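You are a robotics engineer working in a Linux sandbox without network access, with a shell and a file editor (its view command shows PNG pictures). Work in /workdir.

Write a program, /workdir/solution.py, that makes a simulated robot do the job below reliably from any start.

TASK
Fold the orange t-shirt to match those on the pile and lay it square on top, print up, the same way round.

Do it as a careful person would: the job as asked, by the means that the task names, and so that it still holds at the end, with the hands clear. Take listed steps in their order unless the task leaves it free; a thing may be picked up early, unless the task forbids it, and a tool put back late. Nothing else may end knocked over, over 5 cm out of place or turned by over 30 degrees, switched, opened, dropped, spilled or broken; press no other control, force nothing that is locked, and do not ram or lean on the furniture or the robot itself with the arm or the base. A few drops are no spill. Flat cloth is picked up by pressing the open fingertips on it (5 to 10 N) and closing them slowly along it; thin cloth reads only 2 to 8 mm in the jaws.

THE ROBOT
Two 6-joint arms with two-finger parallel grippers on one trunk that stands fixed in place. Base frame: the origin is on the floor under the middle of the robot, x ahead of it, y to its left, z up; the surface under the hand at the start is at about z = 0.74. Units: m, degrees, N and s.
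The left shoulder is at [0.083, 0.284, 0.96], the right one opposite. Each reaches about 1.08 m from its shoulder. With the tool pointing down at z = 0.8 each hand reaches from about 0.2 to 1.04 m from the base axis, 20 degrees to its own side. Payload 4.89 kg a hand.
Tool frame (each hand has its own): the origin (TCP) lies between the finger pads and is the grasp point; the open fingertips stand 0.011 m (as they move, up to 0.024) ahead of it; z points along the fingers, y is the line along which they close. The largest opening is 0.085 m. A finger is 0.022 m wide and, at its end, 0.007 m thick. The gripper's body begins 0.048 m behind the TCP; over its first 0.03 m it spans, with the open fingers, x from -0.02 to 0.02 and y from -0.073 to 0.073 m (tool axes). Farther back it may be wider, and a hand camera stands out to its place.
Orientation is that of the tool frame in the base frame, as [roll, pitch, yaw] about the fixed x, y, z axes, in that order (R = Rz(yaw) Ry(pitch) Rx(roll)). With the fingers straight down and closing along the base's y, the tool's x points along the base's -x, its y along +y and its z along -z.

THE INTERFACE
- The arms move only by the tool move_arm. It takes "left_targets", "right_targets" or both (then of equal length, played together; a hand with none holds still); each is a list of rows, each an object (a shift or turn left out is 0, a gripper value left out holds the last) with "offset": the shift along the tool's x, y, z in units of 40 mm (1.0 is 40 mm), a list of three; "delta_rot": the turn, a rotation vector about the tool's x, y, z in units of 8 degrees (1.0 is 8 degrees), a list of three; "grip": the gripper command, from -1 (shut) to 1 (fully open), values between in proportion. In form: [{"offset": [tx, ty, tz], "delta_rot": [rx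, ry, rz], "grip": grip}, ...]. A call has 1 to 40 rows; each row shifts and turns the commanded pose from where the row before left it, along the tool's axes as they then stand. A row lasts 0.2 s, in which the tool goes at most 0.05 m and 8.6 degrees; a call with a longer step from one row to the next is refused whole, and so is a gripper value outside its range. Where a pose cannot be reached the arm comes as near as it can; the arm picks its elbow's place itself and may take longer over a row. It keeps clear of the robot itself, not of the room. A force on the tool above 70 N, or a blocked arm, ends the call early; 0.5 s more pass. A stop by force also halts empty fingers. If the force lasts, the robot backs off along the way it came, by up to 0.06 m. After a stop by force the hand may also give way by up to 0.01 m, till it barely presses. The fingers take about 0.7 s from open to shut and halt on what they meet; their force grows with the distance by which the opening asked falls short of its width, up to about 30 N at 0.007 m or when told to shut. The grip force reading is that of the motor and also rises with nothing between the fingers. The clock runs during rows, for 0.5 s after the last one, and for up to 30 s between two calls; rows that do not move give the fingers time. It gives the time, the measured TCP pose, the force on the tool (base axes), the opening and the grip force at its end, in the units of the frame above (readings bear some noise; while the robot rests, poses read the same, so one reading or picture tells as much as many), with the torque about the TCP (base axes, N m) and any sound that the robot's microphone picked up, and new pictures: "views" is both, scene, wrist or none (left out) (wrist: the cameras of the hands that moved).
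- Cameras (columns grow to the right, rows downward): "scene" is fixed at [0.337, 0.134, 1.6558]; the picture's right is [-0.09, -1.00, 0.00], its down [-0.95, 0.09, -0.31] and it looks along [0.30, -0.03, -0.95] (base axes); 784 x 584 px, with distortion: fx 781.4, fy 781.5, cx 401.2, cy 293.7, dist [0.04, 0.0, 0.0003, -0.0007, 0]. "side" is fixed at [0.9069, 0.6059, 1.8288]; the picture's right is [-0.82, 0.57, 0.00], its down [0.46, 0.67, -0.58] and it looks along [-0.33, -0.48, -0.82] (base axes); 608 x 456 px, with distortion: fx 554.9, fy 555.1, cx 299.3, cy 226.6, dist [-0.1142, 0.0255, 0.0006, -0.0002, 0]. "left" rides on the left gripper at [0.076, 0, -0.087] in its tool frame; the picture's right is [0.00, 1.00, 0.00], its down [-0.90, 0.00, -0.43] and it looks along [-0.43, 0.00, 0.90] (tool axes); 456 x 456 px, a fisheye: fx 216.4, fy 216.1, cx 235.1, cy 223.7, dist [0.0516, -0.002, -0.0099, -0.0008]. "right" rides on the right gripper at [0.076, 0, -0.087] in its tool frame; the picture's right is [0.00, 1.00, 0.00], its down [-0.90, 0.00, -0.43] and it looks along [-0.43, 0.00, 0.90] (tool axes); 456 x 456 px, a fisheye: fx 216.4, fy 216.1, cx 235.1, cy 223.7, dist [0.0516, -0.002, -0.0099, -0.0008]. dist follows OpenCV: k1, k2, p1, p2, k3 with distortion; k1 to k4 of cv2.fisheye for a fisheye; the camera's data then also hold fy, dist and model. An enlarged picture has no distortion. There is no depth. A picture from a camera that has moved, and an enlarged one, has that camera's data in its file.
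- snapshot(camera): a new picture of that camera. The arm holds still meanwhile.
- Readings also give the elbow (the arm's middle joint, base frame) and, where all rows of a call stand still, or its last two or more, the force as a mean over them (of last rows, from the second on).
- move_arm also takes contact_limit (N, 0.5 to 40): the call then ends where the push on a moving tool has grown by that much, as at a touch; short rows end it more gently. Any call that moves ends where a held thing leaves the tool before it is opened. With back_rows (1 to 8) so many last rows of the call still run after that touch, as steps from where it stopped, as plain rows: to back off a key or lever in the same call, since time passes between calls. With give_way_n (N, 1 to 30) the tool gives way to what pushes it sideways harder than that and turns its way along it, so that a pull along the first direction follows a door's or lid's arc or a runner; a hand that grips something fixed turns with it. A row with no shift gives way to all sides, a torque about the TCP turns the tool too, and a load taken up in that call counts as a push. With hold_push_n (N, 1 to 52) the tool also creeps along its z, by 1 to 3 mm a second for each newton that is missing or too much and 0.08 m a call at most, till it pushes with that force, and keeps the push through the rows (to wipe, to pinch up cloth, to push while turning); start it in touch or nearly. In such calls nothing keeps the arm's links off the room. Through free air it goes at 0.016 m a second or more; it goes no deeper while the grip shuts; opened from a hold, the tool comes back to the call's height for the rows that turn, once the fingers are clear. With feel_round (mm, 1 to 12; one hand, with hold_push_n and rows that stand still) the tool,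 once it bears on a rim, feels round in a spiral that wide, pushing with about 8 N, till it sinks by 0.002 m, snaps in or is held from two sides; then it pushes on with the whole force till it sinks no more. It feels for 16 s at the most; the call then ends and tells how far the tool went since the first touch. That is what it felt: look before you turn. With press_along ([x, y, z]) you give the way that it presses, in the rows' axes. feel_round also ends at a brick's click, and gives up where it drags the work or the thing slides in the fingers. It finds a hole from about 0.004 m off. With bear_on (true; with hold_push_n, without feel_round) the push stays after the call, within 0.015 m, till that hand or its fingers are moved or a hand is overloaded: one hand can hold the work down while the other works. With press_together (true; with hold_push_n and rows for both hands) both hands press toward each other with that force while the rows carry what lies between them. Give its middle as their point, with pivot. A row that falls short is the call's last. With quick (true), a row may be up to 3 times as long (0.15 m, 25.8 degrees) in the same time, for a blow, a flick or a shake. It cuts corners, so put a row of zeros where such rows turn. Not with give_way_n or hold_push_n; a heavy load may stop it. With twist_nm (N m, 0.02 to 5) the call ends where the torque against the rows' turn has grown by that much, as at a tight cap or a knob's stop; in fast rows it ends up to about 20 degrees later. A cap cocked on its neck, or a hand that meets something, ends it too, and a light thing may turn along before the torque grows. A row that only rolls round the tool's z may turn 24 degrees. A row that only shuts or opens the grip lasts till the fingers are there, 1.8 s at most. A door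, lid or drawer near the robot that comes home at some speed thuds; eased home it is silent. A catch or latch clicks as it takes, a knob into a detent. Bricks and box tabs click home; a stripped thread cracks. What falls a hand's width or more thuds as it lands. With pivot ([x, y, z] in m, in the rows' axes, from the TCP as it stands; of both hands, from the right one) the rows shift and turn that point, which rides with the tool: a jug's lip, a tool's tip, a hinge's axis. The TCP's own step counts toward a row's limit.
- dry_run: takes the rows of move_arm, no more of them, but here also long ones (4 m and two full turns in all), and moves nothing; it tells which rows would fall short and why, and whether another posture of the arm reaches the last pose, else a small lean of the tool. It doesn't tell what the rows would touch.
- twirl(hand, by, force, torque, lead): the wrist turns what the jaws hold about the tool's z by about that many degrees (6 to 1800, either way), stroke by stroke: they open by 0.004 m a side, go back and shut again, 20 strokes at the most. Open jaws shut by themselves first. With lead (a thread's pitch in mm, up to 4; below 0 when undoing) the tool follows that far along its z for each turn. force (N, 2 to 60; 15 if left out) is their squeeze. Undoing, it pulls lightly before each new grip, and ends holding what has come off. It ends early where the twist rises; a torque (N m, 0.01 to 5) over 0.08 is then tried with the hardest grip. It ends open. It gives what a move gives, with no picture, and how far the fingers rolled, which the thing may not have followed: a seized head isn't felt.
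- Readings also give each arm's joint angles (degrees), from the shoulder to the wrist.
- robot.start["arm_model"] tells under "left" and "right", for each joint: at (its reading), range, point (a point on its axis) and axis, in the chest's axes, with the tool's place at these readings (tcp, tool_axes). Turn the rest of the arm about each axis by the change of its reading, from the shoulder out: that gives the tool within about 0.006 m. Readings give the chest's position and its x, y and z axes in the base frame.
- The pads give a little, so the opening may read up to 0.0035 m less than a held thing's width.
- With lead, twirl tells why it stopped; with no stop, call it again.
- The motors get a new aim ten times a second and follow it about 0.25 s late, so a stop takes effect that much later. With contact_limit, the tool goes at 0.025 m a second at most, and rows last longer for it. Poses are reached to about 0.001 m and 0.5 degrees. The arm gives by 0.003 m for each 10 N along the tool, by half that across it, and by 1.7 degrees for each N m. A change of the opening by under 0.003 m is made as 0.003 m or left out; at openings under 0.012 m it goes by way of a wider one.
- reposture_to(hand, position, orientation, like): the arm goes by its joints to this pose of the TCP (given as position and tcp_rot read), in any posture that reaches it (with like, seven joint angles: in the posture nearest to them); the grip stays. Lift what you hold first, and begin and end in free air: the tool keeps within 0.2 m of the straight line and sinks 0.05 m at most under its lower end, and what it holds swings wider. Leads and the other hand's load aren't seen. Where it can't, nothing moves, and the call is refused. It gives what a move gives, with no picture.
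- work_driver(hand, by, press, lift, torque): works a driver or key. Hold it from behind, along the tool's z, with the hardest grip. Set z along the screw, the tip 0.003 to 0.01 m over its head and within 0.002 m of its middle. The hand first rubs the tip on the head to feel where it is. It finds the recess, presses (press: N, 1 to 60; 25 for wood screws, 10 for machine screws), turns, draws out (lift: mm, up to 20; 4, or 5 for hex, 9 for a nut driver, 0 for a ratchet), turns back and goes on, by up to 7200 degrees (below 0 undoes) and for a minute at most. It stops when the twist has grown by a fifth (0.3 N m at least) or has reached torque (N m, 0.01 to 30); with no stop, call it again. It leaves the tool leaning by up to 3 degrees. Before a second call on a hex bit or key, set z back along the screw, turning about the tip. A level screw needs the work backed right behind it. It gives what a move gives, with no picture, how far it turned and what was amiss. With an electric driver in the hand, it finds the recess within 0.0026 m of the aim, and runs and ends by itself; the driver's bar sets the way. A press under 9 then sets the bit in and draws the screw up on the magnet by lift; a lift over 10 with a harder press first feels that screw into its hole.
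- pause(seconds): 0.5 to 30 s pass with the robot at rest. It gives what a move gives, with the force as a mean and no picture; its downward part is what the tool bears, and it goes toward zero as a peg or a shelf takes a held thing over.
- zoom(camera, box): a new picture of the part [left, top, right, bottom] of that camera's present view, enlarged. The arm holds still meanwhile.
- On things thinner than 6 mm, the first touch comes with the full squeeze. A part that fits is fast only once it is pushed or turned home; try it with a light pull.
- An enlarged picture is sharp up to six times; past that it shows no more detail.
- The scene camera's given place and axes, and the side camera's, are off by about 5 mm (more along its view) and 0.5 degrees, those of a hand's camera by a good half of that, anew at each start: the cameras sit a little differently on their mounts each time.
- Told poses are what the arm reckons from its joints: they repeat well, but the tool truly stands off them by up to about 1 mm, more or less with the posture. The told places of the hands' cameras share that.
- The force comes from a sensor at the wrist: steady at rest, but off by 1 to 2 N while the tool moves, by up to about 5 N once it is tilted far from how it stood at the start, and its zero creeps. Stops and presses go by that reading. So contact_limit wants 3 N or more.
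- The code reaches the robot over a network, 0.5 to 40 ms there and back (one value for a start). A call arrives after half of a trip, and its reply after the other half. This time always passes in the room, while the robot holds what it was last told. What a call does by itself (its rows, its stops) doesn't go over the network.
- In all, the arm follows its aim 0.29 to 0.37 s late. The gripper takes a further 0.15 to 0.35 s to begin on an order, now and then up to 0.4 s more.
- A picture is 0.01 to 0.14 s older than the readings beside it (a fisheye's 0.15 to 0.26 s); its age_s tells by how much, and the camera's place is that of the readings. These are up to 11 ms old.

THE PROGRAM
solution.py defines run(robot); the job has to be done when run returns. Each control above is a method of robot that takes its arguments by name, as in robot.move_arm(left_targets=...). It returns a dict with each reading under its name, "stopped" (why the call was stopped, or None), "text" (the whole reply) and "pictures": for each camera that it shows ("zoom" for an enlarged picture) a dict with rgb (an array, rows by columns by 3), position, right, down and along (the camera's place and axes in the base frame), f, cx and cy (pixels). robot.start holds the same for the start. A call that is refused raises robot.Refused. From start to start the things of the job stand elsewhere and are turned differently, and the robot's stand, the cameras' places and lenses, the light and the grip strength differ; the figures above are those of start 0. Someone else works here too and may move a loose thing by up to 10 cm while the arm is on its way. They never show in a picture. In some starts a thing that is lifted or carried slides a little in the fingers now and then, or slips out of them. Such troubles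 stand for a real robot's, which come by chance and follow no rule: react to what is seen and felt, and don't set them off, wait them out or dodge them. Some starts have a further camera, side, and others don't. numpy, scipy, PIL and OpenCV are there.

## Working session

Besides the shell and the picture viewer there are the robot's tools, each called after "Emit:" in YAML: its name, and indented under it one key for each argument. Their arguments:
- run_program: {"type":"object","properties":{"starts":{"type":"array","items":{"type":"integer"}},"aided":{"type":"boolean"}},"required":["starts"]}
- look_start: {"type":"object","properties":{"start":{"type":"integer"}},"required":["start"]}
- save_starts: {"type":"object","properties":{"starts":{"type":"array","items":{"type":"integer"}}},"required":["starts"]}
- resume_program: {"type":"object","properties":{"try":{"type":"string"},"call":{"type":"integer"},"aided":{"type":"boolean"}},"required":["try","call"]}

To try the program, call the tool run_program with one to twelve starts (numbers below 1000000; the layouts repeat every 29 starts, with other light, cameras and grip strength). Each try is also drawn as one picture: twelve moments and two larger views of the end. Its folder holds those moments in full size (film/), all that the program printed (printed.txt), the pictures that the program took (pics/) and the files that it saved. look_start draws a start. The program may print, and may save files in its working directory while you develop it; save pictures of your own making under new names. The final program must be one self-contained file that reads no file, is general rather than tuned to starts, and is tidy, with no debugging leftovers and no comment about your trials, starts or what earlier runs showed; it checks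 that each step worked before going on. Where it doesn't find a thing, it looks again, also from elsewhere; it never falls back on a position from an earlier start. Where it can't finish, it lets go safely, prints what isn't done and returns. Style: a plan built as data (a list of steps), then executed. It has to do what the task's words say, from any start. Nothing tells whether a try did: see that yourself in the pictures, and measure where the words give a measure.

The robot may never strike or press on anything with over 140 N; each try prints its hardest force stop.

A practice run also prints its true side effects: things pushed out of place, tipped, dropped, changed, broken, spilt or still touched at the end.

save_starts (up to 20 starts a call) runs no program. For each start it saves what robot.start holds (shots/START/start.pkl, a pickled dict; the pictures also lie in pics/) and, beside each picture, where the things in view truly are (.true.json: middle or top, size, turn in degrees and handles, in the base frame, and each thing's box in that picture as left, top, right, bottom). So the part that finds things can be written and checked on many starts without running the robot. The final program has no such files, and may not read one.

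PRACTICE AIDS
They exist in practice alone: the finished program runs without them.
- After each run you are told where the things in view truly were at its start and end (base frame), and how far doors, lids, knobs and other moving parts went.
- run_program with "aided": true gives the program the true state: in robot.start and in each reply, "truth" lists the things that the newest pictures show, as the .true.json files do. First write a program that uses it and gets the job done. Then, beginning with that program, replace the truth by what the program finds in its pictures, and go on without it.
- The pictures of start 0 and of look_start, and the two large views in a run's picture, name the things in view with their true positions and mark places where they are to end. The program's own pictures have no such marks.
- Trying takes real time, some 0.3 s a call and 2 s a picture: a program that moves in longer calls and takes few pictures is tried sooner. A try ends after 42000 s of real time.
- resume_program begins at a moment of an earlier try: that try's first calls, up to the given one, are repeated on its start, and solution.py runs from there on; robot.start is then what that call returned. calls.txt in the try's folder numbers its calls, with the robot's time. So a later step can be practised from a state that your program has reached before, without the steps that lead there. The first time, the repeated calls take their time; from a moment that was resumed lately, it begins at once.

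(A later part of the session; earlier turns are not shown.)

View /workdir/view/a.jpg

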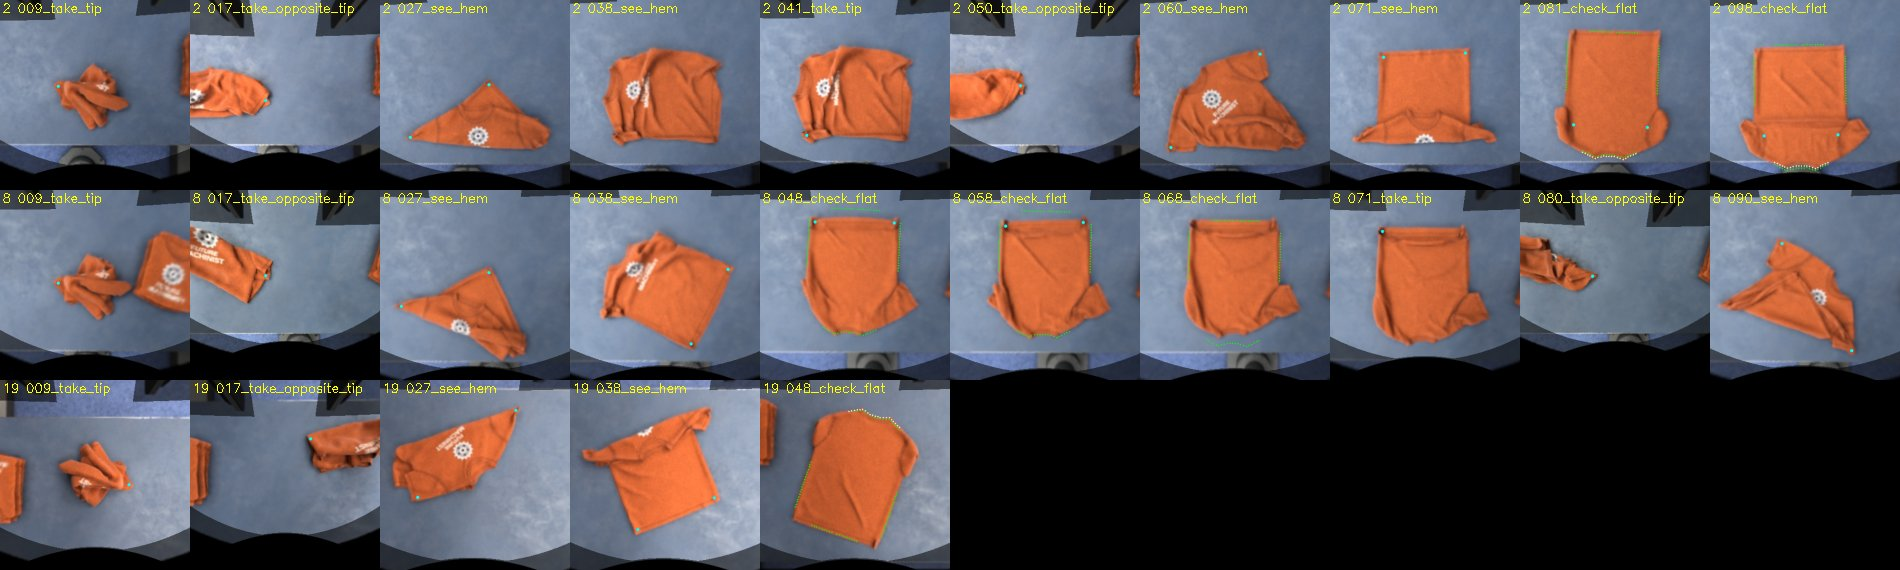

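```bash
cd /workdir; wc -l src/*; cat src/a_motion.py
```

```text
  359 src/a_motion.py
  264 src/b_sight.py
  663 src/c_job.py
   17 src/emuflat.py
   10 src/mess.py
   23 src/v1.py
   83 src/z_dev.py
 1419 total
"""Fold the loose t-shirt like those on the pile and lay it square on top of them.

The shirt is hung from a tip, spread, laid flat with its print down, folded at the
sides and at the hem, and turned over onto the pile. PLAN, at the end, lists the steps.
Units are metres and degrees, in the base frame.
"""
from contextlib import suppress
from dataclasses import dataclass, replace
from typing import Callable, NamedTuple, Optional

import cv2
import numpy as np
from scipy import ndimage
from scipy.spatial.transform import Rotation

HANDS = ("left", "right")
SIDE = {"left": 1, "right": -1}
OTHER = {"left": "right", "right": "left"}
TABLE_Z = 0.74


class Setback(Exception):
    """A step didn't work. `resume` names the step to go on from, if not the usual one."""

    def __init__(self, what, resume=None):
        super().__init__(what)
        self.resume = resume


class Miss(Setback):
    """A pinch caught nothing, so the cloth lies as it lay."""


def unit(vector):
    return np.asarray(vector, float) / np.linalg.norm(vector)


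def heading(direction):
    return np.degrees(np.arctan2(direction[1], direction[0]))


def direction_of(angle):
    return np.array([np.cos(np.radians(angle)), np.sin(np.radians(angle))])


@dataclass(frozen=True)
class Frame:
    """Level shirt coordinates: v runs from the collar down, u across to the robot's left."""

    origin: np.ndarray
    angle: float

    @property
    def along(self):
        return direction_of(self.angle)

    @property
    def across(self):
        return direction_of(self.angle + np.copysign(90, self.along[0]))

    def at(self, u, v):
        return self.origin + np.multiply.outer(u, self.across) + np.multiply.outer(v, self.along)

    def coords(self, xy):
        return (xy - self.origin) @ self.across, (xy - self.origin) @ self.along


# ---------------------------------------------------------------- the arms

FULL_OPENING = 0.085
CAMERA_IN_TOOL = np.array([0.076, 0, -0.087])
MAX_STRETCH = 0.806     # of upper arm and forearm together, with a little to spare
MAX_LEAN = 80
ROW_SHIFT, ROW_TURN = 0.048, 8.4
ROWS_PER_CALL = 16


class Goal(NamedTuple):
    """Where a hand is to be at the end of a leg; what is None stays as it is."""

    position: Optional[np.ndarray] = None
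    rotation: Optional[Rotation] = None
    opening: Optional[float] = None


def arm_base(hand):
    return np.array([0.06, SIDE[hand] * 0.42, 0.96])


def in_reach(hand, position, rotation):
    fingers = rotation.apply([0, 0, 1])
    wrist = position - 0.242 * fingers - arm_base(hand)
    offset = np.degrees(np.arcsin(min(1, 0.134 / np.hypot(*wrist[:2]))))
    out = np.append(direction_of(heading(wrist) + SIDE[hand] * offset), 0)
    forearm_end = wrist - 0.0997 * unit(np.cross(fingers, [-out[1], out[0], 0]))
    return np.hypot(forearm_end @ out, forearm_end[2]) <= MAX_STRETCH


def pointing_down(yaw):
    return Rotation.from_euler("xyz", [180, 0, 180 + yaw], degrees=True)


def leaned(rotation, angle, towards):
    """The rotation, turned so that the fingers point `angle` towards a level direction."""
    axis = np.array([towards[1], -towards[0], 0])
    return Rotation.from_rotvec(np.radians(angle) * axis) * rotation


def lean_and_yaw(rotation):
    """A rotation as its lean (x and y of a level rotation vector) and its yaw. `posed` undoes this."""
    x, y, z = rotation.apply([0, 0, 1])
    lean = np.degrees(np.arctan2(np.hypot(x, y), -z)) * np.array([y, -x]) / (np.hypot(x, y) + 1e-12)
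    upright = Rotation.from_rotvec([*lean, 0], degrees=True).inv() * rotation
    return np.append(lean, heading(upright.apply([-1, 0, 0])))


def posed(angles):
    return Rotation.from_rotvec([*angles[:2], 0], degrees=True) * pointing_down(angles[2])


def closing_yaw(direction, near=0.0):
    """The yaw that shuts the jaws along a level line: of the two, the one nearer to `near`."""
    return (heading(direction) - near) % 180 - 90 + near


def fingertip(opening):
    """How far the fingertips stand ahead of the TCP."""
    return np.interp(opening, [0, 0.02, 0.04, 0.06, 0.085], [0.0242, 0.0243, 0.0228, 0.019, 0.011])


def lowest_part(rotation, opening):
    """How far the hand reaches down below its TCP."""
    corners = np.array([[0.011, opening / 2 + 0.007, fingertip(opening)], [0.02, 0.073, -0.048]])
    up = rotation.inv().apply([0, 0, 1])
    return max(*(corners[:, :2] @ np.abs(up[:2]) - corners[:, 2] * up[2]), 0.025 - CAMERA_IN_TOOL @ up)


def holding(hand, xy, z, rotation, floor=TABLE_Z):
    """The goal that has the fingertips at a place, leaning out as far as the reach asks."""
    outward = unit(xy - arm_base(hand)[:2])
    for lean in range(0, MAX_LEAN + 1, 2):
        turned = leaned(rotation, lean, outward)
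        position = np.append(xy, z) - turned.apply([0, 0, fingertip(0)])
        position[2] = max(position[2], floor + 0.003 + lowest_part(turned, 0.03))
        if in_reach(hand, position, turned):
            return Goal(position, turned)
    return None


def touching(xy, z, rotation, opening):
    """The goal that has the fingertips over a place and the hand's lowest part at height z."""
    position = np.append(xy, 0) - rotation.apply([0, 0, fingertip(opening)])
    position[2] = z + lowest_part(rotation, opening)
    return Goal(position, rotation, opening)


def parked(hand):
    return Goal(np.array([0.45, SIDE[hand] * 0.52, 1.15]), pointing_down(0), FULL_OPENING)


def viewing(hand, xy, height):
    """The goal that has the hand's camera over a place, leaning out as far as the reach asks."""
    outward = unit(xy - arm_base(hand)[:2])
    for lean in range(0, MAX_LEAN + 1, 3):
        tilt = leaned(Rotation.identity(), lean, outward)
        rotation = tilt * pointing_down(0)
        position = np.append(xy, TABLE_Z) + tilt.apply([0, 0, height]) - rotation.apply(CAMERA_IN_TOOL)
        if in_reach(hand, position, rotation):
            return Goal(position, rotation, FULL_OPENING)
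    return None


class Arms:
    """Moves the hands through goals in the base frame."""

    def __init__(self, robot):
        self.robot = robot
        self.reading = robot.start
        self.aim = {hand: self.measured(hand) for hand in HANDS}

    def measured(self, hand):
        rotation = Rotation.from_euler("xyz", self.reading[hand + "_tcp_rot"], degrees=True)
        return Goal(np.array(self.reading[hand + "_position"], float), rotation)

    def tip(self, hand):
        return self.aim[hand].position + self.aim[hand].rotation.apply([0, 0, fingertip(0)])

    def span(self):
        return np.linalg.norm(self.tip("left") - self.tip("right"))

    def opening(self, hand):
        return self.reading[hand + "_gripper_width"]

    def shifted(self, hand, shift):
        """A goal shifted by that much, or by as much of it as the reach allows."""
        position, rotation, _ = self.aim[hand]
        parts = (part for part in np.linspace(1, 0, 11) if in_reach(hand, position + part * shift, rotation))
        return Goal(position + next(parts, 0) * shift)

    def raised(self, hand, height):
        """A goal that much higher, drawn back along the fingers where the reach asks."""
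        position, rotation, _ = self.aim[hand]
        position = position + [0, 0, height]
        inward = unit(arm_base(hand) - position) * [1, 1, 0]
        for _ in range(30):
            if in_reach(hand, position, rotation):
                break
            position = position + 0.005 * inward
        return Goal(position)

    def rows(self, legs):
        """Each hand's rows for the legs, and the goals at which they end. No wrist turns through its back."""
        hands = [hand for hand in HANDS if any(hand in leg for leg in legs)]
        rows = {hand: [] for hand in hands}
        now = {hand: self.aim[hand] for hand in hands}
        for leg in legs:
            moves, count = {}, leg.get("rows", 1)
            for hand in hands:
                goal = leg.get(hand, Goal())
                if goal is None:
                    raise Setback(f"the {hand} hand can't reach where it has to go")
                start, turned, _ = now[hand]
                shift = np.zeros(3) if goal.position is None else goal.position - start
                turn = np.zeros(3) if goal.rotation is None else lean_and_yaw(goal.rotation) - lean_and_yaw(turned)
                moves[hand] = shift, turn, goal.opening
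                size = max(np.linalg.norm(shift) / ROW_SHIFT, (np.hypot(*turn[:2]) + abs(turn[2])) / ROW_TURN)
                count = max(count, int(np.ceil(size / leg.get("pace", 1) - 1e-6)))
            for hand, (shift, turn, opening) in moves.items():
                start, turned, _ = now[hand]
                angles = lean_and_yaw(turned)
                for done in range(1, count + 1):
                    following = posed(angles + turn * done / count)
                    row = {"offset": (turned.inv().apply(shift) / count / 0.04).round(9).tolist(),
                           "delta_rot": ((turned.inv() * following).as_rotvec(degrees=True) / 8).round(9).tolist()}
                    if opening is not None:
                        row["grip"] = 2 * opening / FULL_OPENING - 1
                    rows[hand].append(row)
                    turned = following
                now[hand] = Goal(start + shift, turned)
        return rows, now

    def move(self, *legs, **options):
        """Play legs, each {hand: Goal}, with "rows" (at least so many) and "pace" (up to 3).

        Tells whether a contact_limit ended the move; any other stop is a setback.
        """
        rows, ends = self.rows(legs)
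        if any(leg.get("pace", 1) > 1 for leg in legs):
            options["quick"] = True
        count = len(next(iter(rows.values())))
        size = int(np.ceil(count / np.ceil(count / ROWS_PER_CALL)))
        for first in range(0, count, size):
            targets = {hand + "_targets": rows[hand][first:first + size] for hand in rows}
            try:
                self.reading = self.robot.move_arm(**targets, **options)
                stop = self.reading["stopped"]
            except self.robot.Refused as refusal:
                self.reading = self.robot.pause(seconds=0.5)
                stop = f"a move was refused: {refusal}"
            if stop:
                self.aim.update({hand: self.measured(hand) for hand in rows})
                if "contact_limit" in options and "force" in stop:
                    return True
                raise Setback(stop)
        self.check_arrival(ends)
        return False

    def check_arrival(self, ends):
        """Take the goals as the new aims, as far as the hands have got to them."""
        short = []
        for hand, end in ends.items():
            there = self.measured(hand)
            shift = np.linalg.norm(there.position - end.position)
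            turn = np.degrees((there.rotation.inv() * end.rotation).magnitude())
            if shift > 0.015 or turn > 3:
                log('     OFF', hand, _r(there.position - end.position), turn, self.reading["text"][:160].replace('\n', ' | '))
                self.aim[hand] = there
            else:
                in_the_air = end.position[2] > TABLE_Z + 0.1
                self.aim[hand] = end._replace(position=there.position) if in_the_air else end
            if shift > 0.04 or turn > 12:
                short.append(hand)
        if short:
            raise Setback(f"the {' and the '.join(short)} hand fell short")

    def check_grip(self, hands, trouble=Setback):
        empty = [hand for hand in hands if self.opening(hand) < 0.0004]
        if empty:
            raise trouble(f"no cloth in the {' and the '.join(empty)} hand")

    def park(self, hands=HANDS):
        """Take the hands up and out to their sides, open."""
        self.move({hand: self.raised(hand, max(0, 0.92 - self.tip(hand)[2])) for hand in hands},
                  {**{hand: parked(hand) for hand in hands}, "pace": 2})


@dataclass
class Bite:
    """A pinch: where the jaws meet, the yaws that will do, how much cloth lies there, and the most lean."""

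    point: np.ndarray
    yaws: tuple
    opening: float = 0.035
    thickness: float = 0.0
    floor: float = TABLE_Z
    max_lean: int = 45


def bite_goal(hand, bite):
    """The goal with both open fingertips on the cloth, leaning about their line if need be; None if out of reach."""
    for yaw, lean in sorted(((yaw, lean) for yaw in bite.yaws for lean in range(0, bite.max_lean + 1, 3)),
                            key=lambda pair: pair[1] + 0.25 * abs(pair[0] - bite.yaws[0])):
        towards = direction_of(yaw)
        towards *= np.sign(towards @ (bite.point - arm_base(hand)[:2]))
        rotation = leaned(pointing_down(yaw), lean, towards)
        goal = touching(bite.point, bite.floor + bite.thickness, rotation, bite.opening)
        if in_reach(hand, goal.position + [0, 0, 0.01], rotation):
            return goal
    return None


def pinch(arms, bites, aside=None):
    """Press the open fingertips on the cloth and shut them along it. Gives the upright rotations to carry it with.

    `aside` has a goal for the other hand, if that has to go out of the way.
    """
    goals = {hand: bite_goal(hand, bite) for hand, bite in bites.items()}
    if not all(goals.values()):
        raise Setback("the cloth lies out of reach")

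    def above(height):
        return {hand: goal._replace(position=goal.position - goal.rotation.apply([0, 0, height]))
                for hand, goal in goals.items()}

    arms.move({**above(0.11), **(aside or {}), "pace": 2})
    arms.move(above(0.015), goals, {hand: Goal() for hand in goals},
              {hand: Goal(opening=0.013 + 2 * bites[hand].thickness) for hand in goals})
    grown = {hand: fingertip(0) - fingertip(bite.opening) for hand, bite in bites.items()}
    arms.move({hand: Goal(goals[hand].position + [0, 0, grown[hand] + 0.0005], opening=0) for hand in goals},
              {hand: Goal(opening=0) for hand in goals})
    arms.check_grip(goals, Miss)
    return {hand: pointing_down(lean_and_yaw(goal.rotation)[2]) for hand, goal in goals.items()}


def pinch_alone(arms, hand, bite):
    return pinch(arms, {hand: bite}, {OTHER[hand]: parked(OTHER[hand])})


def let_go(arms, hands, onward=None):
    """Open the jaws and draw them up.

    `onward` gives each hand a level direction: jaws that shut along it first stroke the pinched edge down that way.
    """
    strokers = [hand for hand in onward or () if abs(arms.aim[hand].rotation.apply([0, 1, 0])[:2] @ onward[hand]) > 0.6]
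    legs = [{hand: Goal(opening=0.022 if hand in strokers else 0.04) for hand in hands}]
    if strokers:
        legs += [{}, {hand: arms.shifted(hand, np.append(0.04 * onward[hand], 0.002)) for hand in strokers}]
    arms.move(*legs)
    arms.move({hand: arms.raised(hand, 0.09)._replace(opening=0.04) for hand in hands})
```

```bash
cd /workdir; cat src/b_sight.py
```

```text
# ---------------------------------------------------------------- the pictures

# Half the outline of the flat shirt, as (u, v) from the middle between the neck's ends.
NECK, CUFF, HEM = (0.053, 0.0), (0.267, 0.122), (0.173, 0.476)
DIAGONAL = np.hypot(CUFF[0] + HEM[0], HEM[1] - CUFF[1])


def outline(*corners, spacing=0.01):
    """Points along a run of the shirt's edge and along its mirror image, as arrays u and v."""
    runs = [np.linspace(a, b, max(2, int(np.hypot(*np.subtract(a, b)) / spacing)), endpoint=False)
            for a, b in zip(corners, corners[1:])]
    u, v = np.vstack(runs).T
    return np.array([np.r_[u, -u], np.r_[v, v]])


COLLAR_EDGE = outline((0, 0.01), (0.02, 0.01), NECK, (0.11, 0.027))
SIDE_EDGE = outline((HEM[0], 0.25), (HEM[0], 0.44))
HEM_EDGE = outline((0.09, HEM[1]), (0, HEM[1]))


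def one_side(edge, side):
    return edge[:, side * edge[0] > 0]


def project(picture, points):
    """Column and row of points in a hand camera's fisheye picture, and their angle off its axis."""
    rays = points - np.asarray(picture["position"])
    x, y, z = (rays @ np.asarray(picture[axis]) for axis in ("right", "down", "along"))
    radius = np.hypot(x, y) + 1e-9
    angle = np.arctan2(radius, z)
    scale = angle * np.polyval([*picture["dist"][::-1], 1], angle ** 2) / radius
    return picture["f"] * x * scale + picture["cx"], picture["fy"] * y * scale + picture["cy"], angle


class Map:
    """A hand camera's picture redrawn as a square map of the level plane at height z."""

    def __init__(self, picture, middle, half, z, cell=0.002):
        self.picture, self.z, self.cell = picture, z, cell
        self.corner = np.asarray(middle, float) - half
        count = int(2 * half / cell)
        self.xy = self.corner + cell * np.indices((count, count)).transpose(1, 2, 0)
        column, row, angle = project(picture, np.dstack([self.xy, np.full((count, count), z)]))
        right, down = (column - picture["cx"]) / picture["f"], (row - picture["cy"]) / picture["f"]
        clear_of_fingers = (down < 0.11) | (down < 0.45) & (np.abs(right) < 0.27)
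        self.seen = (angle < 1.02) & (row > 1) & clear_of_fingers
        image = cv2.GaussianBlur(np.asarray(picture["rgb"], np.float32), (0, 0), 0.6)
        self.rgb = cv2.remap(image, column.astype(np.float32), row.astype(np.float32), cv2.INTER_LINEAR)
        red, green, blue = self.rgb.transpose(2, 0, 1)
        self.redness = (red - blue) / (red + green + blue + 20)
        self.orange = self.seen & (self.redness > 0.17) & (green > blue)

    def sample(self, layer, xy):
        cells = np.moveaxis((xy - self.corner) / self.cell, -1, 0)
        values = ndimage.map_coordinates(layer, cells.reshape(2, -1), output=float, order=1, mode="nearest")
        return values.reshape(cells.shape[1:])

    def inside(self, points):
        """The cells within the convex hull of some points."""
        hull = cv2.convexHull(np.round((points - self.corner) / self.cell)[:, ::-1].astype(np.int32))
        return cv2.fillConvexPoly(np.zeros(self.seen.shape, np.uint8), hull, 1) > 0

    def cover(self, xy, z):
        """The cells that a convex thing hides, from the map's plane up to height z."""
        camera = np.asarray(self.picture["position"])
        top = camera[:2] + (xy - camera[:2]) * (camera[2] - self.z) / (camera[2] - z)
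        return self.inside(np.vstack([xy, top]))


class Patch:
    """The biggest patch of cloth in a map, among the allowed cells."""

    def __init__(self, plane, allowed=True):
        self.plane = plane
        orange = ndimage.binary_opening(plane.orange & allowed)
        labels, count = ndimage.label(ndimage.binary_fill_holes(ndimage.binary_closing(orange, iterations=2)))
        sizes = np.bincount(labels.ravel())[1:] * plane.cell ** 2
        if count == 0 or sizes.max() < 0.008:
            raise Setback("the shirt isn't to be seen")
        self.mask = labels == sizes.argmax() + 1
        self.area = sizes.max()
        self.print_area = np.sum(ndimage.binary_erosion(self.mask, iterations=3) & ~orange) * plane.cell ** 2
        self.points = plane.xy[self.mask]
        self.middle = self.points.mean(axis=0)
        depth = ndimage.distance_transform_edt(self.mask) - ndimage.distance_transform_edt(~self.mask)
        self.depth_map = (depth - 0.5 * np.sign(depth)) * plane.cell

    def depth(self, xy):
        """How far points lie inside the cloth's edge; below zero outside it."""
        return self.plane.sample(self.depth_map, xy)

    def tip(self, distances):
        """The tip where a measure of the cloth's points is greatest, and the way in from it."""
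        nearby = np.linalg.norm(self.points - self.points[distances.argmax()], axis=1) < 0.05
        point = self.points[nearby & (distances > distances.max() - 0.003)].mean(axis=0)
        return point, unit(self.points[nearby].mean(axis=0) - point)

    def fit(self, guess, edge, shift=0.06, turn=20):
        """The frame near a guess that lays the shirt's edge on the cloth's."""
        u, v = edge
        for _ in range(4):
            steps = np.linspace(-1, 1, 9)
            pivot = guess.at(0, v.mean())
            shifts = shift * np.dstack(np.meshgrid(steps, steps)).reshape(-1, 2)
            frames = [Frame(pivot - v.mean() * direction_of(angle), angle) for angle in guess.angle + turn * steps]
            points = np.array([frame.at(u, v) for frame in frames])[:, None] + shifts[None, :, None]
            misfit = np.mean(np.minimum(np.abs(self.depth(points)), max(0.015, shift / 2)) ** 2, axis=2)
            i, j = np.unravel_index(misfit.argmin(), misfit.shape)
            guess, shift, turn = Frame(frames[i].origin + shifts[j], frames[i].angle), shift / 3, turn / 3
        return guess

    def misfit(self, frame, edge):
        """How far the cloth's edge lies from a piece of the shirt's, on average."""
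        return np.sqrt(np.mean(self.depth(frame.at(*edge)) ** 2))

    def sides(self, frame, v):
        """The least and the greatest u of the cloth at about v."""
        us, vs = frame.coords(self.points)
        us = us[np.abs(vs - v) < 0.006]
        if not len(us):
            raise Setback("the shirt is shorter than it should be")
        return us.min(), us.max()

    def ends(self, frame, u):
        """The least and the greatest v of the cloth at about u."""
        us, vs = frame.coords(self.points)
        vs = vs[np.abs(us - u) < 0.006]
        if not len(vs):
            raise Setback("the shirt is narrower than it should be")
        return vs.min(), vs.max()


def hem_corners(cloth):
    """The hem's corners, each with the way in from it, for the hand on its side; None unless the hem lies open."""
    edge = outline((HEM[0], HEM[1] - 0.17), HEM, (0, HEM[1]))
    fits = []
    for angle in range(0, 360, 20):
        frame = Frame(cloth.middle, angle)
        u, v = frame.coords(cloth.points)
        hem = np.percentile(v, 96)
        frame = cloth.fit(Frame(frame.at(u[v > hem - 0.15].mean(), hem - HEM[1]), angle), edge)
        if cloth.misfit(frame, edge) < 0.008 and frame.coords(cloth.points)[1].max() < HEM[1] + 0.03:
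            fits.append(frame)
    if not fits:
        return None
    body = min(fits, key=lambda frame: cloth.misfit(frame, edge))
    u, v = body.coords(cloth.points)
    return {hand: cloth.tip((v + SIDE[hand] * u) * (v > HEM[1] - 0.06)) for hand in HANDS}


def print_pattern(angle, cell):
    """How pale the chest is round the print's gear, with the text towards `angle`."""
    count = int(0.1 / cell)
    xy = cell * (np.indices((2 * count + 1,) * 2).transpose(1, 2, 0) - count)
    u, v = Frame(np.zeros(2), angle).coords(xy)
    text = (np.abs(v - 0.052) < 0.008) & (np.abs(u) < 0.042) | (np.abs(v - 0.074) < 0.008) & (np.abs(u) < 0.061)
    pale = ndimage.gaussian_filter((np.hypot(u, v) < 0.034) + 0.6 * text, 0.003 / cell)
    chest = (np.abs(u) < 0.08) & (np.hypot(u, v) < 0.095)
    pale = (pale - pale[chest].mean()) * chest
    return (pale / np.sum(pale ** 2)).astype(np.float32)


def find_print(plane, angles):
    """The frame at the gear of the print that matches best, and how well it does (about 1)."""
    pale = np.where(plane.seen, np.clip(1 - plane.redness / 0.4, 0, 1), 1).astype(np.float32)
    ringed = ndimage.uniform_filter(plane.orange.astype(np.float32), int(0.15 / plane.cell)) > 0.5
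    border = int(0.1 / plane.cell)
    ringed &= np.pad(np.ones(np.subtract(pale.shape, 2 * border), bool), border)
    best = Frame(plane.corner, 0.0), 0.0
    for angle in angles:
        match = cv2.filter2D(pale, -1, print_pattern(angle, plane.cell)) * ringed
        if match.max() > best[1]:
            best = Frame(plane.xy[np.unravel_index(match.argmax(), match.shape)], angle), match.max()
    return best


def rise_of(spots, pictures, z):
    """How far above height z a thing lies that two pictures show at these spots of that plane, and where."""
    cameras = [np.asarray(picture["position"]) for picture in pictures]
    slopes = [(spot - camera[:2]) / (camera[2] - z) for spot, camera in zip(spots, cameras)]
    apart = slopes[0] - slopes[1]
    rise = (spots[0] - spots[1]) @ apart / (apart @ apart)
    return rise, spots[0] - rise * slopes[0]


@dataclass(frozen=True)
class Pile:
    """The pile: the frame at its middle, its size, the height of its top and the v of its print's gear."""

    frame: Frame
    width: float
    length: float
    top: float
    gear: float

    def corners(self, margin=0.0):
        return self.frame.at(np.array([1, 1, -1, -1]) * (self.width / 2 + margin),
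                             np.array([1, -1, -1, 1]) * (self.length / 2 + margin))

    def distance(self, xy):
        u, v = self.frame.coords(xy)
        return np.hypot(np.maximum(np.abs(u) - self.width / 2, 0), np.maximum(np.abs(v) - self.length / 2, 0))

    def moved(self, shift):
        return replace(self, frame=Frame(self.frame.origin + shift, self.frame.angle))


def spot_print(pictures, z):
    """The frame at the gear of the clearest print, anywhere in the pictures."""
    found = [find_print(Map(picture, (0.65, 0), 0.75, z, 0.005), range(0, 360, 10)) for picture in pictures]
    gear, match = max(found, key=lambda pair: pair[1])
    if match < 0.5:
        raise Setback("the pile isn't to be seen")
    return gear


def place_print(pictures, near, z):
    """The frame at the gear and its height, from two pictures of one camera. `near` and z are guesses."""
    found = [find_print(Map(picture, near.origin, 0.27, z), near.angle + np.arange(-30, 31, 3))
             for picture in pictures]
    if min(match for _, match in found) < 0.5:
        raise Setback("the pile's print isn't to be seen")
    gears = [find_print(Map(picture, gear.origin, 0.115, z, 0.001), gear.angle + np.arange(-3, 3.1))[0]
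             for picture, (gear, _) in zip(pictures, found)]
    rise, spot = rise_of([gear.origin for gear in gears], pictures, z)
    if not TABLE_Z < z + rise < TABLE_Z + 0.2:
        raise Setback("the two pictures of the pile don't agree")
    return Frame(spot, np.mean([gear.angle for gear in gears])), z + rise


def measure_pile(picture, gear, top):
    """The pile round its print, as a picture from above shows it."""
    plane = Map(picture, gear.origin, 0.2, top - 0.015)
    u, v = gear.coords(plane.xy)
    cloth = Patch(plane, (np.abs(u) < 0.14) & (np.abs(v) < 0.16))
    right, left = np.median([cloth.sides(gear, v) for v in np.linspace(-0.08, 0.04, 7)], axis=0)
    collars, folds = np.transpose([cloth.ends(gear, u) for u in np.linspace(-0.06, 0.06, 7)])
    collar, fold = collars.min(), np.median(folds)
    middle = (collar + fold) / 2
    return Pile(Frame(gear.at(0, middle), gear.angle), left - right, fold - collar, top, -middle)


def find_table(pictures, on_it):
    """The table's least and greatest (x, y): the first long straight edges round a point on it."""
    cell = 0.004
    planes = [Map(picture, on_it, 1.2, TABLE_Z, cell) for picture in pictures]
    middle = len(planes[0].seen) // 2
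    bounds = np.array([on_it - 1.2, on_it + 1.2])
    for axis, width in ((0, 0.45), (1, 0.15)):
        band = slice(middle - int(width / cell), middle + int(width / cell))
        contrast = 0
        for plane in planes:
            bare = plane.seen & ~ndimage.binary_dilation(plane.orange, iterations=12)
            image = np.moveaxis(np.where(bare[..., None], np.log(plane.rgb + 10), np.nan), axis, 0)[:, band]
            step = np.ma.masked_invalid(np.roll(image, 1, axis=0) - np.roll(image, -1, axis=0))
            typical = np.abs(np.ma.median(step, axis=1).filled(0)) * (step.count(axis=1) > 30)
            contrast = np.maximum(contrast, typical.max(axis=1))
        for end, way in enumerate((-1, 1)):
            edges = np.flatnonzero(contrast[middle::way] > 0.1)
            if len(edges):
                bounds[end, axis] = on_it[axis] + way * (edges[0] + 1) * cell
    return bounds
```

```bash
cd /workdir; sed -n 1,340p src/c_job.py
```

```text
# ---------------------------------------------------------------- the job

TOLERANCE = 0.025       # of the folded shirt's size and edges
LAX = True
FORCE_OPEN, NO_OPEN, FORWARD, PULL_Z, FLAT_TOL = False, False, 0.25, 0.01, 0.015
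PILE_GUESS = TABLE_Z + 0.06
CROSS, DOUBLE, PACE, SLACK, MAX_LAYS, MAX_PULLS = 33, 0, 1, 0.03, 2, 3
DRAG_U, DRAG_Z, DRAG_TO, DRAG_GRIP, HEM_AT2, MAX_OPENINGS = 0.14, 0.012, 0.06, "across", 0.06, 2
HEM_W, CORNER_V, SLEEVE_V, SLEEVE_W, HEM_AT, OVER, BEYOND = 0.215, 0.025, 0.012, 0.04, 0.02, 0.033, 0.033


class Job:
    """What is known of the table, the pile and the shirt."""

    def __init__(self, robot):
        self.robot = robot
        self.arms = Arms(robot)
        self.pile_hand, self.free_hand = HANDS
        self.table = None       # its least and greatest (x, y)
        self.pile = None
        self.home = None        # where the pile lay before the hands pushed it
        self.work = None        # the frame in which the shirt is to be spread
        self.folding = None     # the frame in which it is to be folded
        self.seen = None        # the shirt's patch at the last look
        self.shirt = None       # the frame in which it lies
        self.span = self.length = self.grips = None     # how the folded shirt is held
        self.corners = None     # for each hand, a corner of the hem and the way in from it
        self.surveys = self.lays = self.pulls = self.openings = 0

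    def picture(self, hand):
        return self.robot.snapshot(camera=hand)["pictures"][hand]

    def look(self, hand, xy, height, park=True):
        """A picture from one hand's camera; the other hand goes out of the way unless it holds the shirt."""
        other = {OTHER[hand]: parked(OTHER[hand])} if park else {}
        self.arms.move({hand: viewing(hand, xy, height), **other, "pace": 2}, {hand: Goal()})
        return self.picture(hand)

    def cloth(self, picture, xy, z=TABLE_Z + 0.004):
        """The loose shirt in a picture."""
        plane = Map(picture, xy, 0.45, z)
        self.seen = Patch(plane, ~plane.cover(self.pile.corners(0.012), self.pile.top))
        return self.seen

    def see(self, xy, height=0.52, z=TABLE_Z + 0.004):
        return self.cloth(self.look(self.free_hand, xy, height), xy, z)

    def see_folds(self):
        return self.see(self.shirt.at(0, 0.23), z=TABLE_Z + 0.007)

    def see_print(self, near, z):
        """The gear on top of the pile, its height, and a picture from right above it."""
        places = near.origin - [0, SIDE[self.pile_hand] * 0.16], near.origin
        pictures = [self.look(self.pile_hand, xy, 0.42) for xy in places][::-1]
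        return *place_print(pictures, near, z), pictures[0]

    def see_pile(self, near, z):
        gear, top, picture = self.see_print(near, z)
        self.pile = measure_pile(picture, gear, top)

    def on_table(self, xy, margin):
        return np.all((xy > self.table[0] + margin) & (xy < self.table[1] - margin), axis=-1)

    def tip_bite(self, hand, measure):
        """A pinch of the tip at which a measure of the shirt's points is greatest, of those the hand can get at."""
        points = self.seen.points
        free = self.on_table(points, 0.01) & (self.pile.distance(points) > 0.04)
        free &= np.linalg.norm(points - arm_base(hand)[:2], axis=1) < 1.05
        if not free.any():
            raise Setback(f"the {hand} hand can't get at the shirt")
        tip, inward = self.seen.tip(np.where(free, measure, -np.inf))
        return Bite(tip + 0.014 * inward, tuple(closing_yaw(inward) + turn for turn in (0, 30, -30, 60, -60)))


def held(frame, span, v, z, grips, floor=TABLE_Z):
    """A leg with the fingertips of both hands level, `span` apart across a frame."""
    return {hand: holding(hand, frame.at(SIDE[hand] * span / 2, v), z, grips[hand], floor) for hand in HANDS}


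def fold_over(arms, grips, ends, land):
    """Carry a pinched edge over its crease in an arc and lay it down, `land` above the table."""
    starts = {hand: arms.tip(hand)[:2] for hand in grips}
    legs = []
    for part in np.linspace(0, 1, 9)[1:]:
        way = (1 - np.cos(np.pi * part)) / 2
        rise = 0.19 * np.sin(np.pi * part) + 0.235 * (1 - abs(2 * way - 1))
        legs.append({})
        for hand, start in starts.items():
            run = ends[hand] - start
            z = TABLE_Z + part * land + rise * np.linalg.norm(run)
            legs[-1][hand] = holding(hand, start + way * run, z, grips[hand])
    arms.move(*legs)
    arms.check_grip(grips)
    let_go(arms, grips, {hand: unit(ends[hand] - start) for hand, start in starts.items()})


# ---- finding things

def choose_frame(job, widths, bites, pile_later):
    """The frame that has the shirt on the table, clear of the pile and best within reach.

    `widths` gives its half width at some v, and `bites` the (u, v) that the left hand has to get at.
    Its collar points the other way than those on the pile, as it is turned over at the end.
    """
    u, v = np.array([(u, v) for v, half in widths for u in np.linspace(-half, half, 5)]).T
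    bites = np.array(bites)
    necks = np.dstack(np.meshgrid(np.arange(0.25, 1, 0.01), np.arange(-0.45, 0.45, 0.01))).reshape(-1, 1, 2)
    straight = 0 if job.pile.frame.along[0] < 0 else 180
    best, least = None, np.inf
    for turn in range(-20, 21, 5):
        frame = Frame(np.zeros(2), straight + turn)
        points = necks + frame.at(u, v)
        off_table = np.maximum(job.table[0] - points, points - job.table[1]).max(axis=(1, 2))
        cost = 40 * np.maximum(off_table + 0.025, 0) + 10 * np.maximum(off_table + 0.08, 0) ** 2
        cost += 20 * np.maximum(0.08 - job.pile.distance(points).min(axis=1), 0) + 0.002 * abs(turn)
        cost += 20 * np.maximum(0.19 - pile_later.distance(necks[:, 0] + frame.at(0, 0.12)), 0)
        for hand in HANDS:
            places = necks + frame.at(SIDE[hand] * bites[:, 0], bites[:, 1])
            reach = np.linalg.norm(places - arm_base(hand)[:2], axis=2)
            cost += np.sum(12 * (reach - np.clip(reach, 0.42, 0.86)) ** 2 + 0.5 * (reach - 0.65) ** 2, axis=1)
        if cost.min() < least:
            best, least = Frame(necks[cost.argmin(), 0], frame.angle), cost.min()
    return best


def choose_frames(job):
    """Choose where to spread the shirt and where to fold it."""
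    way, distance = push_needed(job)
    ends = [(0.08, 0), (0.08, HEM[1])]
    job.work = choose_frame(job, ((0, 0.1), (0.12, 0.27), (0.27, 0.27), (0.42, 0.27), HEM[::-1]),
                            [*ends, (0, 0.16)], job.pile)
    across = (-0.25, 0.13) if job.work.along[0] > 0 else (-0.16, 0.45)
    job.folding = choose_frame(job, ((0, 0.1), (0.08, 0.22), (0.2, 0.23), (0.25, 0.18), HEM[::-1]),
                               [*ends, across], job.pile.moved(distance * way))


def overview(job):
    """A picture of the table from each hand, from another place each time."""
    x, y = ((0.55, 0.35), (0.65, 0.25), (0.5, 0.48))[job.surveys % 3]
    job.surveys += 1
    job.arms.move({hand: Goal(np.array([x, SIDE[hand] * y, 1.3]), pointing_down(0), FULL_OPENING)
                   for hand in HANDS}, {"left": Goal()})
    return {hand: job.picture(hand) for hand in HANDS}


def survey(job):
    """Find the pile, the table and the loose shirt, and choose where to work."""
    pictures = overview(job)
    gear = spot_print(pictures.values(), PILE_GUESS)
    job.pile_hand, job.free_hand = HANDS if gear.origin[1] > 0 else HANDS[::-1]
    job.see_pile(gear, PILE_GUESS)
    cloth = job.cloth(pictures[job.free_hand], np.array([0.65, 0]))
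    job.table = find_table(pictures.values(), (gear.origin + cloth.middle) / 2)
    job.table[1, 0] = min(job.table[1, 0], job.table[0, 0] + 0.75)
    choose_frames(job)
    return "take a tip"


def find_shirt(job):
    """Look for the shirt anew. If it isn't on the table, take it off the pile."""
    pictures = overview(job)
    for hand in (job.free_hand, job.pile_hand):
        with suppress(Setback):
            job.cloth(pictures[hand], np.array([0.65, 0.2 * SIDE[hand]]))
            return
    pile = job.pile
    near = pile.frame.at(SIDE[job.pile_hand] * 0.06, pile.length / 2 - 0.05)
    pinch_alone(job.arms, job.pile_hand, Bite(near, (closing_yaw(pile.frame.along),), 0.04, 0.005, pile.top))
    job.arms.move({job.pile_hand: job.arms.raised(job.pile_hand, 0.4)})
    put_down(job)
    job.see(job.work.at(0, 0.23))


# ---- spreading the shirt

def take_tip(job):
    """Pinch the tip that sticks out farthest, unless the hem lies open already."""
    hand = job.free_hand
    cloth = job.see(job.seen.middle, 0.45)
    job.corners = hem_corners(cloth)
    if job.corners and job.pulls < MAX_PULLS:
        return "pull it straight"
    offsets = cloth.points - cloth.middle
    pinch(job.arms, {hand: job.tip_bite(hand, np.linalg.norm(offsets, axis=1) + 0.2 * SIDE[hand] * offsets[:, 1])})
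    job.lays = job.pulls = 0
    return None


def take_opposite_tip(job):
    """Hang the shirt from the held tip, trail it onto the table and pinch its far end."""
    arms, hand = job.arms, job.free_hand
    down = pointing_down(closing_yaw(job.work.across) - 55)

    def over(u, height):
        return {hand: holding(hand, job.work.at(SIDE[hand] * u, 0.16), TABLE_Z + height, down)}

    arms.move({hand: arms.raised(hand, 0.2)}, over(-0.25, 0.62))
    arms.move(over(-0.19, 0.56), over(0.1, 0.47), over(0.37, 0.24))
    arms.check_grip([hand])
    middle = job.work.at(-SIDE[hand] * 0.08, 0.16)
    cloth = job.cloth(job.look(job.pile_hand, middle, 0.36, park=False), middle)
    distances = np.linalg.norm(cloth.points - arms.tip(hand)[:2], axis=1)
    pinch(arms, {job.pile_hand: job.tip_bite(job.pile_hand, distances)})


def lay_out(job):
    """Stretch the shirt between the held tips and draw it down onto the table."""
    arms, work = job.arms, job.work
    yaw = closing_yaw(work.across)
    grips = {job.pile_hand: pointing_down(yaw), job.free_hand: pointing_down(yaw - 90)}
    high = TABLE_Z + 0.39
    start = next((v for v in np.arange(0.45, 0.3, -0.01) if all(held(work, 0.54, v, high, grips).values())), 0.3)
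    arms.move({hand: arms.raised(hand, 0.12) for hand in HANDS},
              held(work, np.clip(arms.span(), 0.22, 0.47), start, high, grips))
    apart = np.append((DIAGONAL + 0.01 - arms.span()) / 2 * work.across, 0)
    arms.move({hand: arms.shifted(hand, SIDE[hand] * apart) for hand in HANDS}, contact_limit=3)
    arms.check_grip(HANDS)
    path = ((start - 0.1, 0.305, 0.008), (0.1, 0.07, 0.008), (0.07, 0.016, 0.02))
    arms.move(*[held(work, arms.span() - slack, v, TABLE_Z + height, grips) for v, height, slack in path])
    arms.check_grip(HANDS)
    let_go(arms, HANDS)
    job.lays += 1


def see_hem(job):
    """See that the hem lies open. If the shirt lies doubled instead, take its loose tip and the crease's far end."""
    cloth = job.see(job.work.at(0, 0.24))
    job.corners = hem_corners(cloth)
    if job.corners:
        return None
    if job.lays >= MAX_LAYS:
        raise Setback("the shirt hasn't come open", "take a tip")
    u, v = job.work.coords(cloth.points)
    hand = "left" if u[v.argmax()] > 0 else "right"
    outward = SIDE[hand] * u
    pinch(job.arms, {hand: job.tip_bite(hand, v + 0.3 * outward),
                     OTHER[hand]: job.tip_bite(OTHER[hand], -outward - 0.5 * v)})
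    return "lay it out"


def take_hem(job):
    """Pinch the hem's corners. Gives the span to hold them at."""
    hem = job.corners["left"][0] - job.corners["right"][0]
    yaws = closing_yaw(hem, heading(hem) - 90), closing_yaw(hem[::-1] * (1, -1))
    pinch(job.arms, {hand: Bite(corner + 0.018 * inward, yaws) for hand, (corner, inward) in job.corners.items()})
    return min(np.linalg.norm(hem), 2 * HEM[0]) - SLACK


def pull_straight(job):
    """Lift the shirt by the hem's corners, so that its creases fall out, and draw it down flat.

    It is laid the other way for a moment first: the sleeves then droop upward and fall open.
    """
    arms, span = job.arms, take_hem(job)
    job.pulls, job.openings = job.pulls + 1, 0
    grips = dict.fromkeys(HANDS, pointing_down(closing_yaw(job.folding.across)))

    def along(*path, pace=1):
        arms.move(*[{**held(job.folding, span, v, TABLE_Z + height, grips), "pace": pace} for v, height in path])

    if DOUBLE:
        along((0.36, 0.49))
        along((0.28, 0.43), (-0.02, DOUBLE))
    along((-0.056, 0.48))
    along((0.034, 0.43), (0.424, 0.07), (0.454, 0.014), pace=PACE)
    arms.check_grip(HANDS)
    let_go(arms, HANDS)


def swap_corners(job):
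    """Turn the hem a quarter round and lay it down there, so that each hand can take the other's corner."""
    arms, span, side = job.arms, take_hem(job), SIDE[job.free_hand]
    middle = np.array([max(0.62, job.table[0, 0] + 0.2), 0])
    for turn, y, height in ((0, 0.15, 0.48), (90, 0.32, 0.48), (90, 0.19, 0.24), (90, 0.08, 0.07), (90, -0.01, 0.014)):
        frame = Frame(middle + (0, side * y), -side * turn * 0.999)
        arms.move(held(frame, span, 0, TABLE_Z + height, dict.fromkeys(HANDS, pointing_down(frame.angle))))
    arms.check_grip(HANDS)
    places = {OTHER[hand]: arms.tip(hand)[:2] for hand in HANDS}
    let_go(arms, HANDS)
    cloth = job.see(middle + (0, side * 0.15))
    outside = {hand: place + 0.1 * (unit(place - frame.origin) - (0, side)) for hand, place in places.items()}
    job.corners = {hand: cloth.tip(-np.linalg.norm(cloth.points - outside[hand], axis=1)) for hand in HANDS}


def check_flat(job):
    """See that the shirt lies flat with its print down, and find the line from its neck to its hem."""
    cloth = job.see(job.folding.at(0, 0.23))
    edges = [COLLAR_EDGE, one_side(SIDE_EDGE, 1), one_side(SIDE_EDGE, -1), HEM_EDGE]
    body = cloth.fit(job.folding, np.hstack(edges))
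    print_up = cloth.print_area > 0.002
    if not print_up and max(cloth.misfit(body, edge) for edge in edges) < (FLAT_TOL if job.openings else 0.015):
        neck = cloth.fit(body, COLLAR_EDGE, 0.02, 8).origin
        job.shirt = Frame(neck, heading(body.at(0, HEM[1]) - neck))
        return None
    job.corners = hem_corners(cloth)
    if not job.corners or job.pulls >= MAX_PULLS:
        raise Setback("the shirt doesn't lie flat with its print down", "take a tip")
    if print_up:
        swap_corners(job)
    return "pull it straight"


# ---- folding it

def edge_point(job, side, v, inset):
    """The point a little inside the shirt's edge, on the side of that hand."""
    edge = max(SIDE[side] * np.array(job.seen.sides(job.shirt, v)))
    return job.shirt.at(SIDE[side] * (edge - inset), v)


def cuff(job, side):
    """The u and v of the point of a sleeve that lies farthest out."""
    u, v = job.shirt.coords(job.seen.points)
    return job.shirt.coords(job.seen.tip(np.where(np.abs(v - 0.12) < 0.045, SIDE[side] * u, -1))[0])


def cuff_bite(job, side):
    yaw = closing_yaw(job.shirt.across)
    return Bite(edge_point(job, side, cuff(job, side)[1] + SLEEVE_V, 0.013), (yaw, yaw + SIDE[side] * 30))


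def open_sleeves(job):
    """If a sleeve lies rolled under, draw the armholes together, so that it unrolls, and pull the cuffs apart."""
    arms, shirt = job.arms, job.shirt
    log('     cuffs', _r([cuff(job, side) for side in HANDS]))
    if NO_OPEN or all(SIDE[side] * cuff(job, side)[0] > 0.24 for side in HANDS) and not (FORCE_OPEN and not job.openings):
        return None
    if job.openings >= MAX_OPENINGS:
        raise Setback("the sleeves haven't come open", "take a tip")
    job.openings += 1
    outward = {hand: SIDE[hand] * shirt.across for hand in HANDS}
    across = DRAG_GRIP == "across"
    grips = pinch(arms, {hand: Bite(shirt.at(SIDE[hand] * DRAG_U, 0.125),
                                    (closing_yaw(shirt.across) if across else closing_yaw(shirt.along, -90 * SIDE[hand]),))
                         for hand in HANDS})
    grips = {hand: leaned(grips[hand], 25 if across else 10, -outward[hand]) for hand in HANDS}
    arms.move(*[held(shirt, 2 * u, 0.125, TABLE_Z + z, grips) for u, z in ((DRAG_U - 0.02, DRAG_Z), (DRAG_TO, 0.012))])
    let_go(arms, HANDS)
```

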